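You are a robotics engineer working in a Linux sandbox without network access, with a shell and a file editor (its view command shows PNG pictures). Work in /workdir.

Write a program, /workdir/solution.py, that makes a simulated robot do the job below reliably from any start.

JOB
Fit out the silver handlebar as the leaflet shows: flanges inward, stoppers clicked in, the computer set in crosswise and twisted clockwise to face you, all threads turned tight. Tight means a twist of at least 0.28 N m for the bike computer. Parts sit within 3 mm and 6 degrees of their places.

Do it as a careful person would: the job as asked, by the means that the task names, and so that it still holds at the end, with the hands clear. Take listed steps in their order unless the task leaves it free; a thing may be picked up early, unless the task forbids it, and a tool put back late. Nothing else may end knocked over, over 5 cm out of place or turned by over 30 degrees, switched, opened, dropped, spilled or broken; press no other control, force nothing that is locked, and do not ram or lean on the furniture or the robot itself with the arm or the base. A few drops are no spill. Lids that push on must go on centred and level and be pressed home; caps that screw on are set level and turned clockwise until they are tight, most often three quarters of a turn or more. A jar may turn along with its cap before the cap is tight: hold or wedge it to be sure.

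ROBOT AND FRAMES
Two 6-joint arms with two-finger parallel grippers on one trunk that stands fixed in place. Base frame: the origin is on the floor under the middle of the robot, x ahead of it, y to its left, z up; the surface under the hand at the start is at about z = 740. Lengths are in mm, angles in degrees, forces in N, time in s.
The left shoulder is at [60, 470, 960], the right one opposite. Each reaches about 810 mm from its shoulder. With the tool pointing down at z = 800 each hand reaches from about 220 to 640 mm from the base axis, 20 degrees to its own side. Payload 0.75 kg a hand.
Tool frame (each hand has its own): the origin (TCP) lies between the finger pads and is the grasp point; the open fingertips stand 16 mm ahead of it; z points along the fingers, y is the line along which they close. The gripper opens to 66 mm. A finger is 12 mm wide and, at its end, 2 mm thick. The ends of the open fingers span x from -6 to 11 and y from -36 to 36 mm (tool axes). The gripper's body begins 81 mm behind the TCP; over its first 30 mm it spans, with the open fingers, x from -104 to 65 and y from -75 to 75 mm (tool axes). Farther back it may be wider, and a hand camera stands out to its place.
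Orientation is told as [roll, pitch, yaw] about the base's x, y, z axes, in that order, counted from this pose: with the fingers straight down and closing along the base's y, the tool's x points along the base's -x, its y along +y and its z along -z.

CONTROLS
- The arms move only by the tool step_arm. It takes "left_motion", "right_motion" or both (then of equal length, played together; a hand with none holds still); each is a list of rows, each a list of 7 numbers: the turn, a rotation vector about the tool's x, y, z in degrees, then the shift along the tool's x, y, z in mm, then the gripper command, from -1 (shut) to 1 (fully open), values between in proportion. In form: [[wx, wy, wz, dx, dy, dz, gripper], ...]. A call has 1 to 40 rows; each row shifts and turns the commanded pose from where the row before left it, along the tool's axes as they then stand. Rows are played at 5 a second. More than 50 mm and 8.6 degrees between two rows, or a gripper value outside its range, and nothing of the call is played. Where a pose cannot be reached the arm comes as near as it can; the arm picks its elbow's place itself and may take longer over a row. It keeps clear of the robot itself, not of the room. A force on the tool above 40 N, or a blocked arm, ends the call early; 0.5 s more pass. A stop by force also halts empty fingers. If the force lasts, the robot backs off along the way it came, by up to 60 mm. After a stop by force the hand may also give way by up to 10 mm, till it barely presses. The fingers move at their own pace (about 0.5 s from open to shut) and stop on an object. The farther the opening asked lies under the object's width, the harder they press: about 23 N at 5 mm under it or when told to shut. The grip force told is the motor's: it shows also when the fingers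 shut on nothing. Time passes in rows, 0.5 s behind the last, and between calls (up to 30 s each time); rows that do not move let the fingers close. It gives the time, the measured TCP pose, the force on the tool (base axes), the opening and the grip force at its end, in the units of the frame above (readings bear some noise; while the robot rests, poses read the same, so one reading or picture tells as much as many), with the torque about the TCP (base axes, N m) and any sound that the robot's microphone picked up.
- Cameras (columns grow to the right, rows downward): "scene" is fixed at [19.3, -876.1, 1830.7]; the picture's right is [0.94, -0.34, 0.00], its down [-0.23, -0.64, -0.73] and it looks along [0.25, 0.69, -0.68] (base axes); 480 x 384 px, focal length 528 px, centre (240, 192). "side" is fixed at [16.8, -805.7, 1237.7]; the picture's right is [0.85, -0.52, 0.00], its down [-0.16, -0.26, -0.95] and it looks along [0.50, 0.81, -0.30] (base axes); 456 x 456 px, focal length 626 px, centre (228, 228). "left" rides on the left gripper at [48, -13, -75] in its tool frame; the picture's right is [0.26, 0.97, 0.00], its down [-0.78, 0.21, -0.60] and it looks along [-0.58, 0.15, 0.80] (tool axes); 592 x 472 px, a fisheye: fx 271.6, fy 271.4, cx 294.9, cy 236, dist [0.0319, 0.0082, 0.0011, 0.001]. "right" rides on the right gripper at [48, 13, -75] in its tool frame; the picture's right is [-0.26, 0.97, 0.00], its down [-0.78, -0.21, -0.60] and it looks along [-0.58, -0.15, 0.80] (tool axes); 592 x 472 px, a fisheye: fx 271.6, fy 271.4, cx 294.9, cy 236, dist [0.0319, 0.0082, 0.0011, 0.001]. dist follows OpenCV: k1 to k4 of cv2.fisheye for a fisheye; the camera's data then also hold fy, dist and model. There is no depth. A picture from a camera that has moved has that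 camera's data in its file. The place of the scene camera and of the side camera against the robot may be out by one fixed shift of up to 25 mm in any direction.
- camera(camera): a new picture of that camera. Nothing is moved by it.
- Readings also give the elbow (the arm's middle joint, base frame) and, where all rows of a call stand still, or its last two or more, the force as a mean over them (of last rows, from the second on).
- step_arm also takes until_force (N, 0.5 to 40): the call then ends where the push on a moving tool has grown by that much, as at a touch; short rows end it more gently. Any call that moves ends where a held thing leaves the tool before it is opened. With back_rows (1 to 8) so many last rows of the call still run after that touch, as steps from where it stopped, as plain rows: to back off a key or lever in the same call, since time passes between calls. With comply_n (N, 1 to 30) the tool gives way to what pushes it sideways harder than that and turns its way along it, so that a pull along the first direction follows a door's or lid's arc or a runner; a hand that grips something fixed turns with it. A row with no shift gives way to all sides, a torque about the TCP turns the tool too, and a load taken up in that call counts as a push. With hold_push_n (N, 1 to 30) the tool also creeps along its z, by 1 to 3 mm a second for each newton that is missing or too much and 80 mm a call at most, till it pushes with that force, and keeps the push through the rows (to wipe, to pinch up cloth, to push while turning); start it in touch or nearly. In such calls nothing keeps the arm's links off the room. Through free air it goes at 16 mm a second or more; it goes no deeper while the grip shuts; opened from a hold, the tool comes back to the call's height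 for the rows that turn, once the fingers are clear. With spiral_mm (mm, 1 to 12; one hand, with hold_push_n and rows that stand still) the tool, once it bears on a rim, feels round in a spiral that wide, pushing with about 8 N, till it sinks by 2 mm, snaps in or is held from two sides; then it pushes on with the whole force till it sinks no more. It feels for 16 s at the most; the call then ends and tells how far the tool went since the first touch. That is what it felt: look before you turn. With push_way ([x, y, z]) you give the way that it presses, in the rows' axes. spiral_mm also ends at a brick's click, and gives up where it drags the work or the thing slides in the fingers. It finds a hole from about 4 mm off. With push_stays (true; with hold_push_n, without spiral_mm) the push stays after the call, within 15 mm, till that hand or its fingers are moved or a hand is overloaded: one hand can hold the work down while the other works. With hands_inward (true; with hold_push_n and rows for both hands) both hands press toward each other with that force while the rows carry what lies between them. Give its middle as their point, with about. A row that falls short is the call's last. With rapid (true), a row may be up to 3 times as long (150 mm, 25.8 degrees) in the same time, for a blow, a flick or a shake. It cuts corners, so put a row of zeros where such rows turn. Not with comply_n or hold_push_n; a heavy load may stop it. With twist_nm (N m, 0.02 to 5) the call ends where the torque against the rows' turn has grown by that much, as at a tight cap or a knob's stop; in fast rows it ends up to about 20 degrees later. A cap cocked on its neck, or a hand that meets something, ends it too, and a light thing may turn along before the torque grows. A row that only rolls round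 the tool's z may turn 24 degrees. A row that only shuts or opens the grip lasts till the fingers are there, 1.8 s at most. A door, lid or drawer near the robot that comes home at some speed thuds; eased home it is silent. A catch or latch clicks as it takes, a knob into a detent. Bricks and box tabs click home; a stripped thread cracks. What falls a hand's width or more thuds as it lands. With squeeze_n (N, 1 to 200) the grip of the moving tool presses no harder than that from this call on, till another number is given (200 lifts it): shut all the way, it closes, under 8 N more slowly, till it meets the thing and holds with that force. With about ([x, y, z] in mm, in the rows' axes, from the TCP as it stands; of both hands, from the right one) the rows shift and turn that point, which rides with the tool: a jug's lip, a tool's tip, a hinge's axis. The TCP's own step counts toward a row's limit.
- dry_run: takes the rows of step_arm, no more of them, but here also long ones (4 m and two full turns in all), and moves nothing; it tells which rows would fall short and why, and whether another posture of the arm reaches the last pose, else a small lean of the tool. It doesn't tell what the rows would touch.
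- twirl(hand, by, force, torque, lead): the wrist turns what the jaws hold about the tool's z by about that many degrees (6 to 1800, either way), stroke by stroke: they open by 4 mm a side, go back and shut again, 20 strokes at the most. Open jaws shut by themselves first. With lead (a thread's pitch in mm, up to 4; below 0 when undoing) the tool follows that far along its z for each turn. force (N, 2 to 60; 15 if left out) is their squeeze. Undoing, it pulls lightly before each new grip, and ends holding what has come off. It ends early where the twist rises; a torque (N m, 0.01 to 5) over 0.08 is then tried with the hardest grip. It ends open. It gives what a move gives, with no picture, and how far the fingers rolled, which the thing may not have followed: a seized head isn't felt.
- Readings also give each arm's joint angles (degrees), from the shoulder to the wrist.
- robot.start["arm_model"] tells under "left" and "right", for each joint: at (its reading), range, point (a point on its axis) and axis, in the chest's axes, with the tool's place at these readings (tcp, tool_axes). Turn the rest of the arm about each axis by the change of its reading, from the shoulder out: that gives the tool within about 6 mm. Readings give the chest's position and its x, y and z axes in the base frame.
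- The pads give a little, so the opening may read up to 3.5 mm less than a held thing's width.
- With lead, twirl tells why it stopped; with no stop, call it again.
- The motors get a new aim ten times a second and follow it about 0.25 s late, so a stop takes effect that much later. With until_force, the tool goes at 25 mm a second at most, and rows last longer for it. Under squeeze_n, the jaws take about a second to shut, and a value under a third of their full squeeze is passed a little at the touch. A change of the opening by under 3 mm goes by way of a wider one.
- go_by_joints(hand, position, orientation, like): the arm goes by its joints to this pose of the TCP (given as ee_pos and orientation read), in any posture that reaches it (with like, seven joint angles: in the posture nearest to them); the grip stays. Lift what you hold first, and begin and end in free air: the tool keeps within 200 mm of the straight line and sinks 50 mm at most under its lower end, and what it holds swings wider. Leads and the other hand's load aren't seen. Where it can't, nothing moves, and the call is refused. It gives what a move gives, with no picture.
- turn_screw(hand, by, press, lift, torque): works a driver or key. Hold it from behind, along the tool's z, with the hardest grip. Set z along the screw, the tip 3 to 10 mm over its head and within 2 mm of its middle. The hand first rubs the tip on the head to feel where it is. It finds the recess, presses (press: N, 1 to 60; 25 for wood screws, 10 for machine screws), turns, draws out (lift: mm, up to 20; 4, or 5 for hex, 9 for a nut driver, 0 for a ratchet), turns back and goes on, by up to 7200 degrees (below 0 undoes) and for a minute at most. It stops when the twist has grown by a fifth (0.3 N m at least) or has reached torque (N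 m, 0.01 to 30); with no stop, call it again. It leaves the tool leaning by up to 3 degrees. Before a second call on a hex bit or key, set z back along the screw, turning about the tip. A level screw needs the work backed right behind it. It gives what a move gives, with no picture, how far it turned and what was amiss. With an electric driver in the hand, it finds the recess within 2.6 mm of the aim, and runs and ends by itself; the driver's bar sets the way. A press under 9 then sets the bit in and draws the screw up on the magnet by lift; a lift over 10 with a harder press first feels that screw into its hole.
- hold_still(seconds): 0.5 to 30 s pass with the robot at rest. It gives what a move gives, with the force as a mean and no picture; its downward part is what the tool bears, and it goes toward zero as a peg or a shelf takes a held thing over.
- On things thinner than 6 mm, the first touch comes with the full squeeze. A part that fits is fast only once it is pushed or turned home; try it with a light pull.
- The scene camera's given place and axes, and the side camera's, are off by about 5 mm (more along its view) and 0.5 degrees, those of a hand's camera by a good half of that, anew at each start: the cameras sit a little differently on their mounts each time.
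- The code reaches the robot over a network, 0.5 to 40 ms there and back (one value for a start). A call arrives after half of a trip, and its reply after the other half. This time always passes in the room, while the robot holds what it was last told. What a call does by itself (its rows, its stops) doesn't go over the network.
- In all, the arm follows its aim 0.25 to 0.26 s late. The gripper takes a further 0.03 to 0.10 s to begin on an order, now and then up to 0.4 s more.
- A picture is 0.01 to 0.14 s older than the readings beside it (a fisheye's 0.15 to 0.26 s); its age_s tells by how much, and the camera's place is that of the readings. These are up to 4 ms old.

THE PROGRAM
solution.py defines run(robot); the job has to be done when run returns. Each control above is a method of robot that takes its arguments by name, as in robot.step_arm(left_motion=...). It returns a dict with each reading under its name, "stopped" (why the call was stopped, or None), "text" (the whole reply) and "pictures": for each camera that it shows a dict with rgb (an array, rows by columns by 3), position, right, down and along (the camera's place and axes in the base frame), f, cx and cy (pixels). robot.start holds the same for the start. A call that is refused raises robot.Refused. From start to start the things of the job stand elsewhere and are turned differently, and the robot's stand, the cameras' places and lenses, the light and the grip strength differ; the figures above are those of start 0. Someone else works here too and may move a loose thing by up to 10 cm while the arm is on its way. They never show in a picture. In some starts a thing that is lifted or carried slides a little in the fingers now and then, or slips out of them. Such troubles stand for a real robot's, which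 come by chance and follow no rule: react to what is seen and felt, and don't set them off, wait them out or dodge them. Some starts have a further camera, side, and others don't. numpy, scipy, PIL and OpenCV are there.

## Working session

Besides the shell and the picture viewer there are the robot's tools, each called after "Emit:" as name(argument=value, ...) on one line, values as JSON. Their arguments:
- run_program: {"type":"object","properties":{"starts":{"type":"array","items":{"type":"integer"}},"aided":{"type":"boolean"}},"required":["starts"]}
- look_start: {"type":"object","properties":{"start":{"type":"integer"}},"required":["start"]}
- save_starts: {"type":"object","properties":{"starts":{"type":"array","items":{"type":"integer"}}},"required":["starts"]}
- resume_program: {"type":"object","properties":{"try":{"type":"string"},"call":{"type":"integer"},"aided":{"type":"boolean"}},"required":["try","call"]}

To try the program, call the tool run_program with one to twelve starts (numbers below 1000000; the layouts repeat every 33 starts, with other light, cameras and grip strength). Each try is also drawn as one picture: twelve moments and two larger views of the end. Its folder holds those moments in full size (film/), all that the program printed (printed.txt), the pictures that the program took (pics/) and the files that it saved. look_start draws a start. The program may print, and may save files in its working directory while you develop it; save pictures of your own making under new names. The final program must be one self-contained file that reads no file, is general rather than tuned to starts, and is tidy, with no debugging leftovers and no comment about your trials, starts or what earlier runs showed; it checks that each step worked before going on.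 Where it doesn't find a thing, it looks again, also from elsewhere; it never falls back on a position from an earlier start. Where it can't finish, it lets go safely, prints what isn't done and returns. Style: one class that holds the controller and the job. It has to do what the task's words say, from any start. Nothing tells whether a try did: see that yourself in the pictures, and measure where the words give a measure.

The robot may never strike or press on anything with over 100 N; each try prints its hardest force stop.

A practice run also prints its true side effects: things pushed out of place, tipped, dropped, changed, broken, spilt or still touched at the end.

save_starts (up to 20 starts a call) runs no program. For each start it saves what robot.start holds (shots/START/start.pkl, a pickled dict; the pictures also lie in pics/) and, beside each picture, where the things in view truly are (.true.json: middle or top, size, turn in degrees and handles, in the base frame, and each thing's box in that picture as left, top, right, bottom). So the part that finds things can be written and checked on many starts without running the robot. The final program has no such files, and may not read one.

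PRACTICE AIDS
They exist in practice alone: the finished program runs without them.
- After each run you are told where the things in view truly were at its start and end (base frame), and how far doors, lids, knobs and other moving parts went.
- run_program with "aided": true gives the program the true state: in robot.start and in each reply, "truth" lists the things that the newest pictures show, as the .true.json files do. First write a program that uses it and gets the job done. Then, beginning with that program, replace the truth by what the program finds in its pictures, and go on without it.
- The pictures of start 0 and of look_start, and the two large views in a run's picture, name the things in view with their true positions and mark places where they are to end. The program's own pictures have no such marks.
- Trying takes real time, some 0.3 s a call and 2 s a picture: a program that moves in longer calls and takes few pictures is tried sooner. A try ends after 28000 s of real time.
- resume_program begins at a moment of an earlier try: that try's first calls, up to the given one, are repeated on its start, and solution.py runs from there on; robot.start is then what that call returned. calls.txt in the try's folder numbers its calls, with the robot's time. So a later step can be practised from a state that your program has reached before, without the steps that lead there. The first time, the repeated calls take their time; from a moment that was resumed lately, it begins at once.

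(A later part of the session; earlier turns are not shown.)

```bash
cd /workdir && cat src/60_computer.py e11.py src/dev_base.py
```

```text
    # ------------------------------------------------------------------ fitting the computer

    def in_socket(self, yaw, height=0.0):
        """The computer's pose in or over the mount; at yaw 90 it lies crosswise, at 0 it faces the rider."""
        return self.socket @ frame(about(2, np.asarray(yaw) * DEG), np.multiply.outer(SET_IN + np.asarray(height), EZ))

    def bearing(self, hand):
        """The direction from this hand's shoulder to the mount."""
        x, y, _ = self.stand[:3, 3] - self.shoulder[hand]
        return np.arctan2(y, x) / DEG

    def setting(self, hand, in_hand):
        """What it costs to set the computer in when it is held like that, and how near to crosswise the arm can lay it."""
        yaws = np.r_[91:-20:-4.0]
        q = self.joints(hand, self.in_socket(yaws[:, None], np.array([0, 28])) @ inverse(in_hand))
        cost = (91 - yaws) / 8 + 3 * (yaws < 90) + self.strain(hand, q).max(1)
        some = cost < np.inf
        if some.any():
            cost[some] += self.crowding(*(gap.min(1) for gap in self.gaps(hand, q[some], 58, self.fixtures)))
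        return cost.min(), yaws[cost.argmin()]

    def view_mount(self, hand, swing=0.0):
        """A picture of the mount from above and behind."""
        self.make_way(hand)
        R = about(2, (self.bearing(hand) + swing) * DEG)
        for back in range(35, 200, 10):
            T = downward(self.socket[:3, 3] + R @ (-back, 0, 62), self.bearing(hand) + swing, 25)
            if self.leeway(hand, self.joints(hand, T)) > 8:
                break
        self.travel(hand, T)
        return self.look(hand)

    def sight_socket(self, views):
        T, share = self.fit(MOUNT, self.socket, views, (3, 3, 2, 0.5, 0.5, 0.1))
        self.note(MOUNT, self.socket[:3, 3], T, share)
        if share > 0.5:
            self.socket = frame(self.socket[:3, :3], T[:3, 3])

    def read_computer(self, hand, part):
        """Looks at the computer on the mount; gives its yaw and how far it is from sitting in the socket."""
        yaw, views = part["yaw"], []
        for swing in (0, 20, -20):
            views.append(self.view_mount(hand, swing))
            best = (None, 0.0)
            for off in sorted(range(-180, 180, 12), key=abs):
                best = max(best, self.fit(COMPUTER, self.in_socket(yaw + off), views, (3, 3, 1, 3, 3, 10)), key=lambda fit: fit[1])
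                if best[1] > 0.8:
                    break
            self.note(COMPUTER, self.in_socket(yaw)[:3, 3], *best)
            if best[1] > 0.55:
                local = inverse(self.in_socket(yaw)) @ best[0]
                part["pose"], part["yaw"] = best[0], yaw + np.arctan2(local[1, 0], local[0, 0]) / DEG
                print("  read %.1f" % part["yaw"], local[:3, 3], local[:2, 2] / DEG, best[1], tr(self, "bike computer"))
                return part["yaw"], np.linalg.norm(local[:3, 3])
        self.parts = [other for other in self.parts if other is not part]
        raise RuntimeError("the computer is not on the mount")

    def set_in(self, hand, views):
        """Lowers the held computer into the mount, as near to crosswise as the arm can, and lets it go."""
        part = self.held[hand]
        for spiral in (3, 4, 6):
            cost, yaw = self.setting(hand, part["in_hand"])
            if cost == np.inf:
                break
            self.travel(hand, self.in_socket(yaw, 28) @ inverse(part["in_hand"]))
            views = views + [self.look(hand)]
            self.check_hold(hand, views[-1])
            self.sight_socket(views)
            T = self.in_socket(yaw, 8) @ inverse(part["in_hand"])
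            if self.leeway(hand, self.joints(hand, T)) < -2:
                continue
            self.slide(hand, T, 4)
            self.settle(hand, T, 0.7, 4)
            self.tell(hand, "over", T)
            self.slide(hand, shifted(T, -14 * EZ), 2.5, free=False)
            self.tell(hand, "in", shifted(T, -8 * EZ))
            if self.carried(hand)[2, 3] - self.in_socket(0)[2, 3] > 1.3:
                self.feel_in(hand, -EZ, 3, spiral)
                self.tell(hand, "felt", shifted(T, -8 * EZ))
            self.relax(hand)
            if np.abs(self.carried(hand) - self.in_socket(0))[:3, 3].max() < 2.5:
                part["seat"], part["yaw"], part["pose"] = "mount", yaw, self.in_socket(yaw)
                return self.let_go(hand)
            self.slide(hand, shifted(T, 20 * EZ), 5)
        raise RuntimeError("the computer does not go into the mount")

    def let_go(self, hand):
        """Releases the computer on the mount and draws the hand away."""
        self.held[hand] = None
        self.fingers(hand, OPEN)
        self.slide(hand, shifted(self.tool(hand), 28 * unit(EZ - self.tool(hand)[:3, 2])))

    def sweep(self, hand, grasp, yaws):
        """The cost of each step of turning the computer through these yaws in this grasp."""
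        q = self.joints(hand, self.in_socket(yaws) @ grasp)
        cost = self.strain(hand, q)
        some = cost < np.inf
        if some.any():
            cost[some] += self.crowding(*self.gaps(hand, q[some], 56, self.fixtures)) / 4
        return cost

    def plan_twist(self):
        """The hand and the grasp that turn the computer to its stop best, and the highest yaw at which they can take it."""
        yaws, plans = np.arange(-6, 97, 4.0), []
        for hand in HANDS:
            for lean in (30, 38, 42, 46):
                for along in (-12, -20, -26):
                    for roll in (0, -7, 7, -13, 13, -16, 16):
                        grasp = clasping(0, lean, along, roll, 7 - abs(roll) / 4)
                        cost = np.maximum.accumulate(self.sweep(hand, grasp, yaws))
                        highest = yaws[cost <= max(cost[4] + 1, 3)].max()
                        plans.append((cost[4] + (roll / 10) ** 2 + (along / 30) ** 2 - highest / 60, hand, grasp, highest))
        cost, *plan = min(plans, key=lambda plan: plan[0])
        if cost == np.inf:
            raise RuntimeError("no hand can twist the computer")
        return plan

    def twist(self, hand, part, grasp):
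        """Takes the computer in the mount and turns it clockwise against its stop; tells whether it is tight."""
        self.make_way(hand)
        self.opening[hand] = OPEN
        T = self.in_socket(part["yaw"]) @ grasp
        self.travel(hand, shifted(T, 32 * unit(EZ - T[:3, 2])))
        self.slide(hand, T, 5)
        self.settle(hand, T, 1.0, 3)
        self.tell(hand, "pinch", T)
        self.fingers(hand, 0)
        part["in_hand"], self.held[hand] = inverse(grasp), part
        yaws = np.arange(part["yaw"], -13, -1.5)
        path = self.joints(hand, self.in_socket(yaws, -4) @ grasp)
        path = path[np.minimum.accumulate(self.leeway(hand, path)) > -3]
        quick, torque = max(np.count_nonzero(yaws > 6), 1), 0.0
        for rows in [path[:quick:2], *path[quick:, None]]:
            self.follow({hand: rows}, free=False)
            local = inverse(self.socket) @ self.carried(hand)
            part["yaw"], torque = np.arctan2(local[1, 0], local[0, 0]) / DEG, self.reply[hand + "_wrist_torque"][2]
            print("   tw %.1f" % part["yaw"], local[:3, 3], self.reply[hand + "_wrist_torque"], self.reply[hand + "_force"], self.reply[hand + "_width"])
            if torque > 0.7:
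                break
        self.relax(hand)
        self.let_go(hand)
        return torque > 0.55

    @staticmethod
    def pushing(poses, sense, end, heading, lean, off=0.0):
        """Tool poses whose shut fingertips lie that far off the long side that turns the computer this way, near this end."""
        across = np.abs(poses[..., :3, 1] @ about(2, heading * DEG)[:, 1])
        out = -sense * end * (23 + off + 2 * across)
        point = poses[..., :3, 3] + 24 * end * poses[..., :3, 0] + out[..., None] * poses[..., :3, 1] - 5 * EZ
        return frame(downward((0, 0, 0), heading, lean)[:3, :3], point) @ frame(p=(2, 0, -15))

    def plan_nudge(self, part, pose, by):
        """The best push of a fingertip that turns the computer from this pose by that angle, or as far as one push goes."""
        sense, blocks = np.sign(by), self.obstacles(part)
        turns = np.linspace(0, by, int(abs(by) / 3) + 2)[:26]
        poses = pose @ frame(about(2, turns * DEG))
        plans = [{"cost": np.inf}]
        for hand in HANDS:
            x, y, _ = pose[:3, 3] - self.shoulder[hand]
            for end in (-1, 1):
                for heading in np.arctan2(y, x) / DEG + np.arange(-45, 46, 15):
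                    slant = np.arccos(sense * end * poses[:, :3, 1] @ about(2, heading * DEG)[:, 0]) / DEG
                    for lean in (20, 28, 36, 44) if slant[0] < 65 else ():
                        q = self.joints(hand, self.pushing(poses, sense, end, heading, lean, np.array([[0], [8]])))
                        cost = (self.strain(hand, q) + self.crowding(*self.gaps(hand, q, 0, blocks)) / 4).max(0)
                        cost = (np.maximum.accumulate(np.where(slant < 65, cost + (slant / 50) ** 2, np.inf)) + np.abs(turns - by) / 4)[1:]
                        plans.append({"cost": cost.min(), "hand": hand, "how": (sense, end, heading, lean), "by": turns[cost.argmin() + 1]})
        return min(plans, key=lambda plan: plan["cost"])

    def nudge(self, part, pose, plan):
        """Turns the computer with a fingertip as planned."""
        if plan["cost"] == np.inf:
            raise RuntimeError("no fingertip can reach the computer")
        hand, how, by = plan["hand"], plan["how"], plan["by"]
        print("  nudge", plan)
        poses = pose @ frame(about(2, np.r_[np.sign(by) * np.array([-12, -8, -4]), np.linspace(0, by, int(abs(by) / 3) + 2)] * DEG))
        self.make_way(hand)
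        self.opening[hand] = 0
        T = self.pushing(pose, *how, 8)
        self.travel(hand, shifted(T, 25 * unit(EZ - T[:3, 2])))
        self.slide(hand, T, 5)
        self.follow({hand: self.joints(hand, self.pushing(poses, *how))})
        self.tell(hand, "pushed", self.pushing(poses[-1], *how))
        part["pose"], T = poses[-1], self.pushing(poses[-1], *how, 8)
        self.slide(hand, T, 4)
        self.slide(hand, shifted(T, 25 * unit(EZ - T[:3, 2])))
        self.opening[hand] = OPEN

    def swivel(self, part):
        """Turns the computer on the table if the fingers then get at it much better; tells whether it did."""
        uses = dict.fromkeys(HANDS, self.grasps(COMPUTER, lambda in_hand: 0))
        pose, best = part["pose"], (self.plan_pick(part, uses)["cost"] - 8, None)
        for by in (30, -30, 50, -50, 70, -70) if best[0] > 0 else ():
            plan = self.plan_nudge(part, pose, by)
            if plan["cost"] < best[0]:
                part["pose"] = pose @ frame(about(2, plan["by"] * DEG))
                best = min(best, (plan["cost"] + self.plan_pick(part, uses)["cost"], plan), key=lambda entry: entry[0])
        part["pose"] = pose
        if best[1]:
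            self.nudge(part, pose, best[1])
        return best[1] is not None

    def turn_to(self, part, low, high, goal):
        """Nudges the computer in the mount toward the goal until its yaw lies between these bounds."""
        for _ in range(10):
            if low <= part["yaw"] <= high:
                return
            by = goal - part["yaw"]
            plan = self.plan_nudge(part, self.in_socket(part["yaw"]), by)
            self.nudge(part, self.in_socket(part["yaw"]), plan)
            part["yaw"] += plan["by"]
            self.read_computer(plan["hand"], part)
        raise RuntimeError("the computer does not turn in the mount")

    def fit_computer(self):
        """Sets the computer in crosswise and twists it tight."""
        part = next((part for part in self.parts if part["solid"] is COMPUTER), None)
        if part is None:
            raise RuntimeError("the computer was not found")
        if "seat" not in part:
            uses = {hand: self.grasps(COMPUTER, lambda in_hand: self.setting(hand, in_hand)[0]) for hand in HANDS}
            plan = self.stage(part, uses)
            self.opening[plan["hand"]] = OPEN
            views = [self.view_mount(plan["hand"], swing) for swing in (-20, 20)]
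            self.sight_socket(views)
            self.pick(part, plan)
            self.mark("held")
            self.set_in(plan["hand"], views)
            self.read_computer(plan["hand"], part)
            self.mark("set")
        self.turn_to(part, 88.5, 96, 90)
        hand, grasp, highest = self.plan_twist()
        self.turn_to(part, -5, highest, highest - 6)
        tight = self.twist(hand, part, grasp)
        yaw, off = self.read_computer(hand, part)
        if not tight or abs(yaw) > 5:
            raise RuntimeError("the computer is not tight")


import pickle, time, os
np.set_printoptions(precision=2,suppress=True,linewidth=200)
class Counted:
    def __init__(s,robot,n=0): s.r=robot; s.n=n; s.start=robot.start; s.Refused=getattr(robot,'Refused',Exception)
    def __getattr__(s,name):
        f=getattr(s.r,name)
        def g(**k):
            s.n+=1; r=f(**k)
            if 'truth' in r: s.truth=r['truth']
            return r
        return g
class Dev(HandlebarJob):
    def __init__(s,robot):
        s.hist=[]; s.views=[]; s.t0=time.time()
        super().__init__(Counted(robot)); s.start={k:v for k,v in robot.start.items()}
    def take(s,reply):
        super().take(reply)
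        s.hist.append(({k:v for k,v in reply.items() if k not in('pictures','truth')},{h:s.aim[h].copy() for h in HANDS},{h:s.q[h].copy() for h in HANDS}))
        if reply['stopped']: print('  STOPPED',s.robot.n,reply['stopped'][:150])
    def look(s,hand,rested=False):
        v=super().look(hand,rested); v['n']=len(s.views); v['time']=s.reply['time_s']; v['call']=s.robot.n; v['truth']=s.robot.__dict__.get('truth'); s.views.append(v); return v
    def dump(s,name='log.pkl'):
        keep=('hand','rgb','q','width','lens','fix','n','time','call','truth')
        for v in s.views:
            for k in list(v):
                if k not in keep: del v[k]
        d={k:v for k,v in s.__dict__.items() if k!='robot'}; d['calls']=s.robot.n
        pickle.dump(d,open(name,'wb'))
    def mark(s,name): s.dump(name+'.pkl'); print('MARK',name,'call',s.robot.n,'t',s.reply['time_s'])
    @classmethod
    def resume(c,robot,path):
        s=c.__new__(c); s.__dict__.update(pickle.load(open('/workdir/runs/'+path+'.pkl','rb'))); s.robot=Counted(robot,s.calls)
        if 'sag' in s.__dict__:
            del s.sag; s.anchored={}
            for h in HANDS: s.anchor(h)
        return s
    def note(s,solid,middle,T,share): s.__dict__.setdefault('notes',[]).append((solid['name'],middle,T,share))
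    def tell(s,h,tag,T=None):
        print(' ',tag,'#%d'%s.robot.n,s.tool(h)[:3,3] if T is None else difference(s.tool(h),T)*np.repeat([1,1/DEG],3),'F',s.reply[h+'_force'],'w',s.reply[h+'_width'])
    def say(s,h,tag='',ref=None):
        r=s.reply; T=s.tool(h); t=r['text']; snd=[l for l in t.split('\n') if 'sound' in l or 'heard' in l]
        print(tag,'#%d'%s.robot.n,T[:3,3] if ref is None else difference(inverse(ref[0])@T,inverse(ref[0])@ref[1])*np.repeat([1,1/DEG],3),'F',np.array(r[h+'_force']) if ref is None else np.array(r[h+'_force'])@ref[0][:3,:3],'w',r[h+'_width'],*snd)
def relink(j):
    for p in j.parts: p['solid']={s['name']:s for s in (COLLAR,GRIP,STOPPER,COMPUTER)}[p['solid']['name']]
    return j
def tr(j,name):
    t=[t for t in j.views[-1]['truth'] or [] if t['name']==name]; return (t[0]['centre'],t[0]['yaw'],t[0]['tilt']) if t else Nonecat: e11.py: No such file or directory
```

```bash
cd /workdir && cat src/e11.py src/e10.py src/e9.py src/05_shapes.py src/06_room.py src/40_plan.py
```

```text
def run(robot):
    j=relink(Dev.resume(robot,'020_start28/held'))
    try: body(j)
    finally: j.dump()
def body(j):
    h='right'; part=j.held[h]; j.rest(h)
    j.travel(h,j.in_socket(30,28)@inverse(part['in_hand'])); v=j.look(h); j.check_hold(h,v); j.sight_socket([v])
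    at=lambda yaw,z: j.in_socket(yaw,z)@inverse(part['in_hand'])
    def rep(tag,look=True):
        r=j.reply
        if look: j.look(h)
        T=inverse(j.in_socket(0))@j.carried(h); e=Rotation.from_matrix(T[:3,:3]).as_euler('xyz',degrees=True)
        print(tag,T[:3,3].round(1),e.round(1),'F',r[h+'_force'],'Tq',r[h+'_wrist_torque'][2],tr(j,'bike computer') if look else '',j.heard); j.heard=''
    def do(T,step=5,ts=3): j.follow({h:j.line(h,T,step,ts)},free=False)
    j.slide(h,at(30,8)); j.settle(h,at(30,8)); do(at(30,-5),2.5); rep('in')
    do(at(22,-3)); rep('cw'); do(at(22,3)); rep('lift'); do(at(32,3)); rep('32'); do(at(40,1)); rep('40'); do(at(45,-3)); rep('45')
    part['yaw']=45; part['seat']='mount'; j.relax(h); j.let_go(h); j.read_computer(h,part)
    def push(a,b,z=-2):
        pose=j.in_socket(a); pl=j.plan_nudge(part,pose,b-a); how=pl['how']; h=pl['hand']; j.make_way(h); sg=np.sign(b-a); print(h,how[1:])
        j.opening[h]=0; T=shifted(j.pushing(pose,*how,6),z*EZ)
        j.travel(h,shifted(T,25*unit(EZ-T[:3,2]))); j.slide(h,T,5); j.settle(h,T)
        for y in np.linspace(a,b,3):
            T=shifted(j.pushing(j.in_socket(y),*how,0),z*EZ); j.slide(h,T,2,free=False); j.look(h); print('%.1f'%y,tr(j,'bike computer'),(j.tool(h)-T)[:3,3],j.heard)
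        T=shifted(j.tool(h),8*sg*how[1]*-j.in_socket(y)[:3,1]); j.slide(h,T,4); j.slide(h,shifted(T,25*unit(EZ-T[:3,2]))); j.opening[h]=OPEN; j.read_computer(h,part)
    push(part['yaw'],part['yaw']+14)
    push(part['yaw'],part['yaw']+14)
    push(part['yaw'],part['yaw']-6)
    push(part['yaw'],part['yaw']+16)
def run(robot):
    j=relink(Dev.resume(robot,'020_start28/held'))
    try: body(j)
    finally: j.dump()
def body(j):
    h='right'; part=j.held[h]; j.rest(h); yaw=50.
    j.travel(h,j.in_socket(yaw,28)@inverse(part['in_hand'])); v=j.look(h); j.check_hold(h,v); j.sight_socket([v])
    T=j.in_socket(yaw,4.5)@inverse(part['in_hand']); j.slide(h,T,4); j.settle(h,T,.7,4); j.tell(h,'over',T); j.look(h); print(tr(j,'bike computer'))
    part['yaw']=yaw; part['seat']='mount'; j.let_go(h); j.read_computer(h,part)
    def push(a,b,z=-2):
        pose=j.in_socket(a); pl=j.plan_nudge(part,pose,b-a); how=pl['how']; h=pl['hand']; j.make_way(h); sg=np.sign(b-a); print(pl)
        j.opening[h]=0; T=shifted(j.pushing(pose,*how,6),z*EZ)
        j.travel(h,shifted(T,25*unit(EZ-T[:3,2]))); j.slide(h,T,5); j.settle(h,T)
        for y in np.arange(a,b+sg,6*sg):
            T=shifted(j.pushing(j.in_socket(y),*how,0),z*EZ); j.slide(h,T,2,free=False); j.look(h); print(y,tr(j,'bike computer'),(j.tool(h)-T)[:3,3],j.heard)
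        T=shifted(j.pushing(j.in_socket(y-20*sg),*how,6),z*EZ); j.slide(h,T,4); j.slide(h,shifted(T,25*unit(EZ-T[:3,2]))); j.opening[h]=OPEN; j.read_computer(h,part)
    push(part['yaw'],86)
    print(j.twist(h,part,clasping(0,50,-15,0,6))); j.read_computer(h,part)
def run(robot):
    j=Dev(robot)
    try: body(j)
    finally: j.dump()
def body(j):
    j.get_bearings(); j.mark('cal'); print([p['solid']['name'][:3] for p in j.parts])
    j.parts=[p for p in j.parts]
    j.fit_computer()
# A solid is a stack of tubes (from, to, inner radius, outer radius) along its own z; a core widens it to a rounded box.
# From afar it shows as a patch (colour, radius). Its postures are (tilt of z, turn from the patch's long axis, height).
COLLAR = {"name": "collar", "across": 30, "colour": "blue", "patch": ("blue", 5),
          "tubes": [(-4.35, 4.35, 11.8, 14.65), (-4.0, 4.0, 11.4, 14.95)],
          "postures": [(90, 90, 32), (180, 0, 4.5), (180, 0, 18)]
          + [(90, yaw, height) for yaw in (90, 55, 125, 20, 160) for height in (30, 15)]}
GRIP = {"name": "grip", "across": 30, "colour": "orange", "patch": ("orange", 16),
        "tubes": [(-56.8, 53.6, 11.4, 15.0), (53.6, 56.8, 11.4, 18.7)],
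        "postures": [(90, yaw, height) for height in (32, 17) for yaw in (0, 180)]}
STOPPER = {"name": "stopper", "across": 30, "colour": "dark", "patch": ("dark", 7),
           "tubes": [(-4.9, -3.0, 0.0, 13.2), (-3.0, 3.0, 0.0, 14.7), (3.0, 19.5, 0.0, 8.5), (19.5, 22.1, 0.0, 6.8)],
           "postures": [(180, 0, 22), (180, 0, 31), (0, 0, 5)] + [(112, yaw, 14) for yaw in range(0, 360, 45)]}
COMPUTER = {"name": "computer", "across": 46, "patch": ("display", 12), "tubes": [(-20.0, 0.0, 0.0, 7.0)], "core": (28.0, 16.0),
            "marks": [{"colour": "green", "tubes": [(-0.1, 0.0, 0.0, 0.3)], "core": (25.6, 17.6), "middle": (3.9, 0, 0)},
                      {"colour": "orange", "tubes": [(-0.1, 0.0, 0.0, 0.3)], "core": (1.7, 8.2), "middle": (-28.0, 0, 0)}],
            "postures": [(0, yaw + flip, 20) for yaw in (0, 25, -25, 60, -60, 90) for flip in (0, 180)]}
MOUNT = {"name": "mount", "colour": "blue", "patch": ("blue", 12),
         "tubes": [(-3.6, -1.8, 12.6, 18.8), (-5.0, -0.4, 14.0, 17.35)], "postures": [(0, 0, 140)]}
BAR_END = {"name": "bar", "colour": "metal", "tubes": [(0.0, 125.0, 0.0, 11.1)], "open": 125.0}

# What goes on each end of the bar, in order, and how far in from the end it is seated.
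SEATS = (("inner collar", COLLAR, 128.7), ("grip", GRIP, 67.5), ("outer collar", COLLAR, 6.2), ("stopper", STOPPER, -3.0))

# How high the computer's top stands over the mount's when it is set in.
SET_IN = 16.1

# The finger as convex pieces: x, distance outward from the pad, z.
FINGER = [[(x, y, 15) for x in (-2, 9.5) for y in (0, 2)] + [(x, y, z) for x, z in ((-17, -58), (24, -46)) for y in (2, 23)],
          [(x, y, z) for x, z in ((22, -45), (30, -50), (31, -58), (22, -70), (-11, -70), (-17, -58)) for y in (2.3, 24)]]


def pierces(solid, eye, points):
    """Whether the lines from the eye through these points meet the solid (all in the solid's frame)."""
    rays = points - eye
    along = np.where(np.abs(rays[:, 2]) < 1e-6, 1e-6, rays[:, 2])
    nearest = -(rays[:, :2] @ eye[:2]) / (rays[:, :2] ** 2).sum(1)
    met = np.zeros(len(rays), bool)
    for start, end, inner, outer in solid["tubes"]:
        t = np.sort([(start - eye[2]) / along, (end - eye[2]) / along], axis=0)
        t = np.vstack([t, np.clip(nearest, t[0], t[1])])
        off = np.abs(eye[:2] + t[..., None] * rays[:, :2]) - solid.get("core", 0)
        radius = np.linalg.norm(np.maximum(off, 0), axis=-1)
        met |= (radius.min(0) < outer) & (radius.max(0) >= inner)
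    return met


def outline(solid, eye):
    """Points on the solid's silhouette as seen from the eye, and the outward direction at each."""
    core, middle = np.r_[solid.get("core", (0, 0)), 0], solid.get("middle", 0)
    eye = eye - middle
    angle = (np.arange(48) + 0.5) * np.pi / 24
    radial = np.c_[np.cos(angle), np.sin(angle), np.zeros(48)]
    points, tangents = [], []
    for start, end, inner, outer in solid["tubes"]:
        for z in {start, end} - {solid.get("open")}:
            for radius in (radius for radius in (inner, outer) if radius > 1):
                points.append(radius * radial + z * EZ)
                tangents.append(np.cross(EZ, radial))
            for k in (0, 1) if core.any() else ():
                for side in (-1, 1):
                    run = np.arange(1.2 - core[k], core[k] - 1, 1.5)[:, None] * np.eye(3)[k]
                    points.append(run + side * (core[1 - k] + outer) * np.eye(3)[1 - k] + z * EZ)
                    tangents.append(np.tile(np.eye(3)[k], (len(run), 1)))
        if not core.any() and np.hypot(*eye[:2]) > outer:
            z = np.arange(start + 1, end - 0.5, 2.0)[:, None] * EZ
            for side in (-1, 1):
                limb = np.arctan2(eye[1], eye[0]) + side * np.arccos(outer / np.hypot(*eye[:2]))
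                points.append(z + outer * np.array([np.cos(limb), np.sin(limb), 0]))
                tangents.append(np.tile(EZ, (len(z), 1)))
    points = np.vstack(points)
    normals = unit(np.cross(points - eye, np.vstack(tangents)))
    side = pierces(solid, eye, points - 0.25 * normals) * 1 - pierces(solid, eye, points + 0.25 * normals)
    if "shaft" in solid:
        rays = (points - eye)[:, :2]
        nearest = -(rays @ eye[:2]) / (rays ** 2).sum(1)
        side *= (nearest > 1) | (np.linalg.norm(eye[:2] + nearest[:, None] * rays, axis=1) > solid["shaft"])
    return points[side != 0] + middle, (normals * side[:, None])[side != 0]


def block(T, half, radius=0.0):
    """An obstacle: a box around T whose outline in T's x and y is widened by the radius."""
    return np.r_[inverse(T)[:3].ravel(), half, radius]


def rod(a, b, radius):
    a, b = np.asarray(a, float), np.asarray(b, float)
    return block(axis_frame((a + b) / 2, b - a, (0.3, 0.5, 0.8)), (0, 0, np.linalg.norm(b - a) / 2), radius)


def blocks_of(solid, T):
    return [block(T @ frame(p=(start + end) / 2 * EZ), (*solid.get("core", (0, 0)), (end - start) / 2), outer)
            for start, end, _, outer in solid["tubes"]]


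def distances(blocks, points):
    """From each point to the nearest obstacle; below zero inside it."""
    blocks = np.asarray(blocks, np.float32)
    flat = points.reshape(-1, 3).astype(np.float32)
    gaps = []
    for some in np.array_split(flat, len(flat) // 400 + 1):
        x, y, z = (np.abs(blocks[:, 4 * k:4 * k + 3] @ some.T + blocks[:, 4 * k + 3, None]) - blocks[:, 12 + k, None] for k in range(3))
        side = np.sqrt(np.maximum(x, 0) ** 2 + np.maximum(y, 0) ** 2) + np.minimum(np.maximum(x, y), 0) - blocks[:, 15, None]
        gaps.append((np.sqrt(np.maximum(side, 0) ** 2 + np.maximum(z, 0) ** 2) + np.minimum(np.maximum(side, z), 0)).min(0))
    return np.concatenate(gaps).reshape(points.shape[:-1])


def balls_of(solid, T):
    """Balls (x, y, z, radius) that stand in for a carried solid."""
    x, y = solid.get("core", (0, 0))
    ring = np.unique([(i * x, j * y) for i in (-1, 0, 1) for j in (-1, 1)], axis=0)
    balls = []
    for start, end, _, outer in solid["tubes"]:
        radius = min(outer, max((end - start) / 2, 4))
        spokes = about(2, np.arange(8) * np.pi / 4)[:, :2, 0] * (outer - radius) if outer > radius + 1 else np.zeros((1, 2))
        for z in np.linspace(min(start + radius, (start + end) / 2), max(end - radius, (start + end) / 2), int((end - start) / 14) + 1):
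            balls += [(*(apply(T, (*(c + s), z))), radius) for c in ring for s in spokes]
    return np.array(balls)


# The table, and the robot's own platform.
ROOM = [block(frame(p=(500, 0, TABLE - 100)), (1000, 2000, 100)), block(frame(p=(-300, 0, TABLE)), (482, 2000, 103))]

# The hand as balls (x, y, z, radius) in the tool frame; a finger's y counts outward from its pad.
FINGER_BALLS = np.array([(x, y, z, r) for xs, y, z, r in (
    ((-0.5, 8), 1.2, 13.5, 1.5), ((-1, 8.5), 2.3, 8.5, 2.5), ((-1.5, 9), 3.3, 3, 3.4), ((-2, 10), 5, -4, 4.6),
    ((-2, 11), 7.5, -13, 6.5), ((-2, 12), 11, -27, 9), ((-5, 18), 13, -47, 12), ((-3, 14), 15, -64, 13)) for x in xs])
HAND_BALLS = np.array([(x, y, -86, 12) for x in (-26, 10) for y in (-44, -22, 0, 22, 44)]
                      + [(x, y, z, 7) for x in (-31, -8, 15) for y in (-69, -58, 58, 69) for z in (-82, -90)]
                      + [(50, y, -80, 16) for y in (-13, 13)] + [(40, 0, -105, 24), (0, 0, -115, 33), (0, 0, -148, 34), (0, 0, -195, 40)]
                      + [(x, y, -115, 21) for x in (-92, -65, -38) for y in (-15, 15)])


def bar_end(side):
    """An end of the bar in the stand's frame: z points inward along it, y up."""
    return axis_frame((-104, side * 358, -16.3), (np.sin(6 * DEG), -side * np.cos(6 * DEG), 0), EZ)


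def stand_blocks(S):
    """The stand with the bar and its levers; S lies in the middle of the computer mount's top."""
    rods = [((-135, 0, -140), (-135, 0, 12), 21), ((-135, 0, -15), (-58, 0, -15), 19), ((-80, -23, -15), (-80, 23, -15), 23),
            ((-80, -38, -15), (-80, -24, -15), 21), ((-62, -31, -11), (-28, -28, -11), 7), ((-32, -29, -11), (-10, -8, -11), 7),
            ((0, 0, -14), (0, 0, 0), 18), ((-80, -75, -15), (-80, 75, -15), 16)]
    for side in (-1, 1):
        rods += [(np.multiply(a, (1, side, 1)), np.multiply(b, (1, side, 1)), radius) for a, b, radius in (
            ((-80, 70, -15), (-80, 125, -15), 14), ((-80, 120, -15), (-105, 358, -15), 11.5), ((-89, 208, -15), (-91, 225, -15), 16),
            ((-88, 216, -17), (-50, 216, -27), 11), ((-55, 163, -25), (-52, 228, -27), 13), ((-48, 220, -30), (-43, 306, -47), 7))]
    return [rod(apply(S, a), apply(S, b), radius) for a, b, radius in rods] + [block(S @ frame(p=(-135, 0, -140)), (52, 62, 8))]


def rest_blocks(G):
    """The rest that bears a grip at G (z toward the flange, y up): board, two rails and a cup."""
    return [block(G @ frame(p=(0, -26, -37)), (30, 6, 150)), rod(apply(G, (0, -20, -171)), apply(G, (0, 1, -171)), 14),
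            *(block(G @ frame(p=(x, -16, -9)), (1.5, 4.5, 118)) for x in (-10, 10))]



    # ------------------------------------------------------------------ planning

    def obstacles(self, skip=None):
        lying = [part for part in self.parts if part is not skip and part["pose"] is not None]
        return self.fixtures + [b for part in lying for b in blocks_of(part["solid"], part["pose"])]

    def leeway(self, hand, q):
        """By how many degrees the arm stays clear of its limits and of a straight elbow or wrist."""
        motors = q - self.offset[hand]
        room = np.minimum(motors - self.limits[hand][0], self.limits[hand][1] - motors).min(-1) - 4 * DEG
        return np.min([room, q[..., 2] - 13 * DEG, q[..., 4] - 15 * DEG, 140 * DEG - np.abs(q[..., 3])], axis=0) / DEG

    def gaps(self, hand, q, width, blocks, load=None):
        """For sets of joint angles: the room left round the fingertips with their load, and round the rest of the arm."""
        elbow, wrist, T, _ = self.chain(hand, q)
        fingers = np.vstack([(FINGER_BALLS + [0, width / 2, 0, 0]) * [1, side, 1, 1] for side in (-1, 1)])
        front = fingers[:, 2] > -20
        tips = fingers[front] if load is None else np.vstack([fingers[front], load])
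        balls = np.vstack([tips, fingers[~front], HAND_BALLS])
        points = balls[:, :3] @ np.swapaxes(T[..., :3, :3], -1, -2) + T[..., None, :3, 3]
        forearm = wrist[..., None, :] + np.linspace(0.15, 1, 6)[:, None] * (elbow - wrist)[..., None, :]
        room = distances(blocks, np.concatenate([points, forearm], -2)) - np.r_[balls[:, 3], np.full(6, 38)]
        return room[..., :len(tips)].min(-1), room[..., len(tips):].min(-1)

    def load(self, hand):
        part = self.held[hand]
        return None if part is None else balls_of(part["solid"], part["in_hand"])

    def width(self, hand):
        return max(self.opening[hand], self.reply[hand + "_width"])

    def route(self, hand, goal):
        """A joint path to the goal that keeps clear of everything known, slower where it is tight; or None."""
        start, blocks = self.true_q(hand), self.obstacles()

        def room(q):
            return np.minimum(*self.gaps(hand, q, self.width(hand), blocks, self.load(hand)))

        ends = self.pose(hand, np.array([start, goal]))
        ends_room = room(np.array([start, goal]))

        def passable(a, b):
            q = np.array([a] + self.spaced(hand, [a, b], 14, 5))
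            away = np.linalg.norm(self.pose(hand, q)[:, None, :3, 3] - ends[:, :3, 3], axis=-1)
            return (room(q) > np.minimum(25, (ends_room - 1.5 + 0.15 * away).min(1))).all()

        nodes, way = np.array([start, goal]), [0, 1]
        if not passable(start, goal):
            chance = np.random.default_rng(0)
            vias = [shifted(T, by) for T in ends for d in (25, 60, 120, 200) for by in (d * EZ, -d * T[:3, 2], d * (EZ - EX) / 1.4, -d * EX)]
            for share in chance.uniform(-0.1, 1.1, 60):
                T = self.pose(hand, start + share * (goal - start))
                vias.append(frame(turn(chance.normal(0, 0.15, 3)) @ T[:3, :3], (*(T[:2, 3] + chance.normal((-30, 0), 50)), chance.uniform(880, 1060))))
            vias = self.joints(hand, np.array(vias))
            nodes = np.vstack([nodes, vias[(self.leeway(hand, vias) > 0) & (room(vias) > min(25, ends_room.min()))]])
            cost = np.linalg.norm((nodes[:, None] - nodes) * [5, 5, 4, 1.5, 2, 1], axis=-1) + 0.3
            passed = set()
            while True:
                length, before = dijkstra(cost, indices=1, return_predecessors=True)
                if np.isinf(length[0]):
                    return None
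                way = [0]
                while way[-1] != 1:
                    way.append(before[way[-1]])
                for i, j in zip(way[:-1], way[1:]):
                    if (i, j) not in passed and not passable(nodes[i], nodes[j]):
                        cost[i, j] = cost[j, i] = np.inf
                        break
                    passed.add((i, j))
                else:
                    break
        path = np.array([start] + self.spaced(hand, nodes[way], 5, 1.1))
        rows = np.r_[0, np.cumsum(1 / np.clip(room(path[1:]) / 7, 2, 6.5))]
        at = np.linspace(0, rows[-1], int(np.ceil(rows[-1])) + 1)[1:]
        return np.stack([np.interp(at, rows, angles) for angles in path.T], -1)

    def travel(self, hand, T):
        """Takes the tool to T through free air."""
        goal = self.joints(hand, T)
        path = self.route(hand, goal) if self.leeway(hand, goal) > -2 else None
        if path is None:
            raise RuntimeError(f"the {hand} hand finds no free way")
        if self.follow({hand: path}) or np.abs(goal - self.true_q(hand)).max() > 6 * DEG:
            raise RuntimeError(f"the {hand} hand was stopped on its way")

    @staticmethod
    def approach(T, distances_off):
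        """Tool poses that lie back from T along the fingers."""
        return T[..., None, :, :] @ frame(p=-np.array(distances_off)[:, None] * EZ)

    def strain(self, hand, q):
        """The cost of working near the arm's limits."""
        leeway = self.leeway(hand, q)
        return np.where(leeway > 0, (np.maximum(20 - leeway, 0) / 10) ** 2, np.inf)

    @staticmethod
    def crowding(tips, body):
        """The cost of passing with only so much room round the fingertips and round the arm."""
        cost = 0.6 * np.maximum(4 - tips, 0) ** 2 + (np.maximum(20 - body, 0) / 4) ** 2
        return np.where((tips > -1) & (body > 2), cost, np.inf)

    def grasp_costs(self, hand, part, tools, prices, margin=0.0):
        """What it costs to take the part with each of these tool poses, and the way in and the opening for each.

        Poses that cannot come within the margin of the best are not looked into."""
        shape = tools.shape[:-2]
        tools, prices = tools.reshape(-1, 4, 4), np.broadcast_to(prices, shape).ravel()
        costs, entries = np.full(len(tools), np.inf), np.zeros((len(tools), 4))
        queue = np.flatnonzero((tools[:, 2, 2] < -0.25) & (prices < np.inf))
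        least = prices[queue] + self.strain(hand, self.joints(hand, tools[queue]))
        queue, least = queue[np.argsort(least)], np.sort(least)
        blocks, across = np.array(self.obstacles(part)), part["solid"]["across"]
        for first in range(0, len(queue), 40):
            if least[first] >= costs.min() + margin:
                break
            some = queue[first:first + 40]
            shut, body = self.gaps(hand, self.joints(hand, tools[some]), across - 2, blocks)
            possible = self.crowding(shut, body) < np.inf
            some, shut = some[possible], shut[possible]
            for upward, slack, price in ((0, 16, 0), (0, 9, 2), (1, 16, 0.5), (1, 9, 2.5)) if len(some) else ():
                ways = upward * EZ - (1 - upward) * tools[some, :3, 2]
                q = self.joints(hand, frame(p=ways[:, None] * np.array([[0], [12], [28], [48], [70]])) @ tools[some, None])
                tips, body = (gap.min(1) for gap in self.gaps(hand, q, across + slack, blocks))
                cost = prices[some] + price + self.strain(hand, q).max(1) + self.crowding(np.minimum(tips, shut), body)
                better = cost < costs[some]
                costs[some[better]], entries[some[better]] = cost[better], np.c_[ways, np.full(len(some), across + slack)][better]
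        return costs.reshape(shape), entries.reshape(shape + (4,))

    def threading(self, hand, in_hand, stations):
        """The best way for this hand to carry a part, held like that, along the bar: its cost and its tool pose at the bar's end."""
        rolls = np.arange(-48, 49, 8.0)
        upright = inverse(axis_frame(in_hand[:3, 3], in_hand[:3, 2], -EZ))
        at_end = self.ends[hand] @ frame(about(2, rolls * DEG)) @ upright
        q = self.joints(hand, frame(p=np.outer(stations, self.ends[hand][:3, 2])) @ at_end[:, None])
        tips, body = (gap.min(1) for gap in self.gaps(hand, q, RELEASE, self.fixtures))
        leeway = self.leeway(hand, q).min(1)
        cost = (rolls / 30) ** 2 + self.crowding(tips, body + 4) + (np.maximum(30 - leeway, 0) / 10) ** 2
        cost[leeway < 0] = np.inf
        return cost.min(), at_end[cost.argmin()]

    @staticmethod
    def holds(solid):
        """Ways to hold the part, as the tool's pose in its frame, each with its price."""
        if solid is COMPUTER:
            return [(clasping(flip, lean, along), (along / 20) ** 2) for flip in (0, 180)
                    for lean in (-40, -20, 0, 20, 28, 36, 43, 49, 55) for along in (-24, -12, 0, 12, 24)]
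        if solid is GRIP:
            ways = [(along, pitch, depth, ((along - 30) / 28) ** 2 + (pitch / 25) ** 2 + (depth - 3) / 4)
                    for along in (-25, 0, 18, 32) for pitch in (-20, 0, 20, 40) for depth in (3, 7, 10) if along < 32 or pitch >= 0]
        elif solid is COLLAR:
            ways = [(-1, pitch, depth, ((pitch - 10) / 25) ** 2 + ((depth - 3) / 4) ** 2)
                    for pitch in (-45, -20, 0, 12, 28, 45, 60) for depth in (3, 5, 7, 10)]
        else:
            ways = [(along, pitch, depth, ((pitch - 45) / 25) ** 2 + abs(depth - 7) / 4 + price)
                    for pitch in (-20, 0, 12, 28, 45, 60) for depth in (3, 7, 10) for along, price in ((max(flush(pitch, depth), -6), 0), (0, 6))]
        return [(holding(np.eye(4), along, 0, pitch, depth), price) for along, pitch, depth, price in ways]

    def grasps(self, solid, price_of):
        """Tool poses in the part's frame with their prices, to which price_of adds what each hold costs later on."""
        holds = self.holds(solid)
        turns = frame(about(2, np.arange(0, 360, 360 if solid is COMPUTER else 6) * DEG))
        turns = np.vstack([turns, frame(about(1, np.pi)) @ turns]) if solid is COLLAR else turns
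        prices = [price + price_of(inverse(hold)) for hold, price in holds]
        return np.vstack([turns @ hold for hold, _ in holds]), np.repeat(prices, len(turns))

    def plan_pick(self, part, uses):
        """The best way to take the part where it lies; uses holds the grasps of each hand that may take it."""
        plans = []
        for hand, (grasps, prices) in uses.items():
            tools = part["pose"] @ grasps
            costs, entries = self.grasp_costs(hand, part, tools, prices + 8 * tools[:, 2, 1] ** 2)
            plans.append({"cost": costs.min(), "hand": hand, "grasp": grasps[costs.argmin()], "entry": entries[costs.argmin()]})
        return min(plans, key=lambda plan: plan["cost"])

    def free_places(self, part, pose):
        """Poses on clear spots of the table in which the part could lie as it does in this pose."""
        solid, R = part["solid"], pose[:3, :3]
        height = max(outer * np.hypot(*R[2, :2]) - z * R[2, 2] for *ends, _, outer in solid["tubes"] for z in ends)
        spots = np.array([(x, self.stand[1, 3] + y, TABLE + 12) for x in range(265, 520, 30) for y in range(-385, 386, 35)])
        size = np.linalg.norm(balls_of(solid, np.eye(4))[:, :3], axis=1).max()
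        spots = spots[distances(self.obstacles(part)[1:], spots) > size + 18]
        yaws = np.arange(0, 360, 15 if solid is COMPUTER else 360 if abs(R[2, 2]) > 0.9 else 45) * DEG
        return (frame(p=spots[:, None] + (height - 12) * EZ) @ frame(about(2, yaws) @ R)).reshape(-1, 4, 4)

    def plan_relay(self, part, uses):
        """The best way to move the part to a place from which it can be taken for its use; at worst to the middle of the table."""
        places = self.free_places(part, part["pose"])
        carries = []
        for hand in HANDS:
            grasps, prices = self.grasps(part["solid"], lambda in_hand: 0)
            tools = part["pose"] @ grasps
            costs, entries = self.grasp_costs(hand, part, tools, prices + 8 * tools[:, 2, 1] ** 2, 8)
            good = np.argsort(costs)[:np.isfinite(costs).sum()]
            carries += [(hand, grasps[k], costs[k], entries[k]) for k in good[np.unique(np.geomspace(1, len(good), 14).astype(int)) - 1]] if len(good) else []
        if not carries or not len(places):
            return {"cost": np.inf}
        carrying = np.array([cost + self.strain(hand, self.joints(hand, places @ grasp)) for hand, grasp, cost, _ in carries]).min(0)
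        onward = 60 + np.linalg.norm(places[:, :2, 3] - (320, 0), axis=1) / 5
        for hand, (grasps, prices) in uses.items():
            good = np.flatnonzero(prices < prices.min() + 4)
            good = good[::len(good) // 40 + 1]
            costs = self.grasp_costs(hand, part, places[:, None] @ grasps[good], prices[good] + carrying[:, None], 4)[0]
            onward = np.fmin(onward, costs.min(1, initial=np.inf) - np.nan_to_num(carrying, posinf=0))
        plans = []
        for hand, grasp, cost, entry in carries:
            costs, exits = self.grasp_costs(hand, part, places @ grasp, cost + onward)
            k = costs.argmin()
            plans.append({"cost": costs[k], "hand": hand, "grasp": grasp, "entry": entry, "place": places[k], "exit": exits[k]})
        return min(plans, key=lambda plan: plan["cost"])
```

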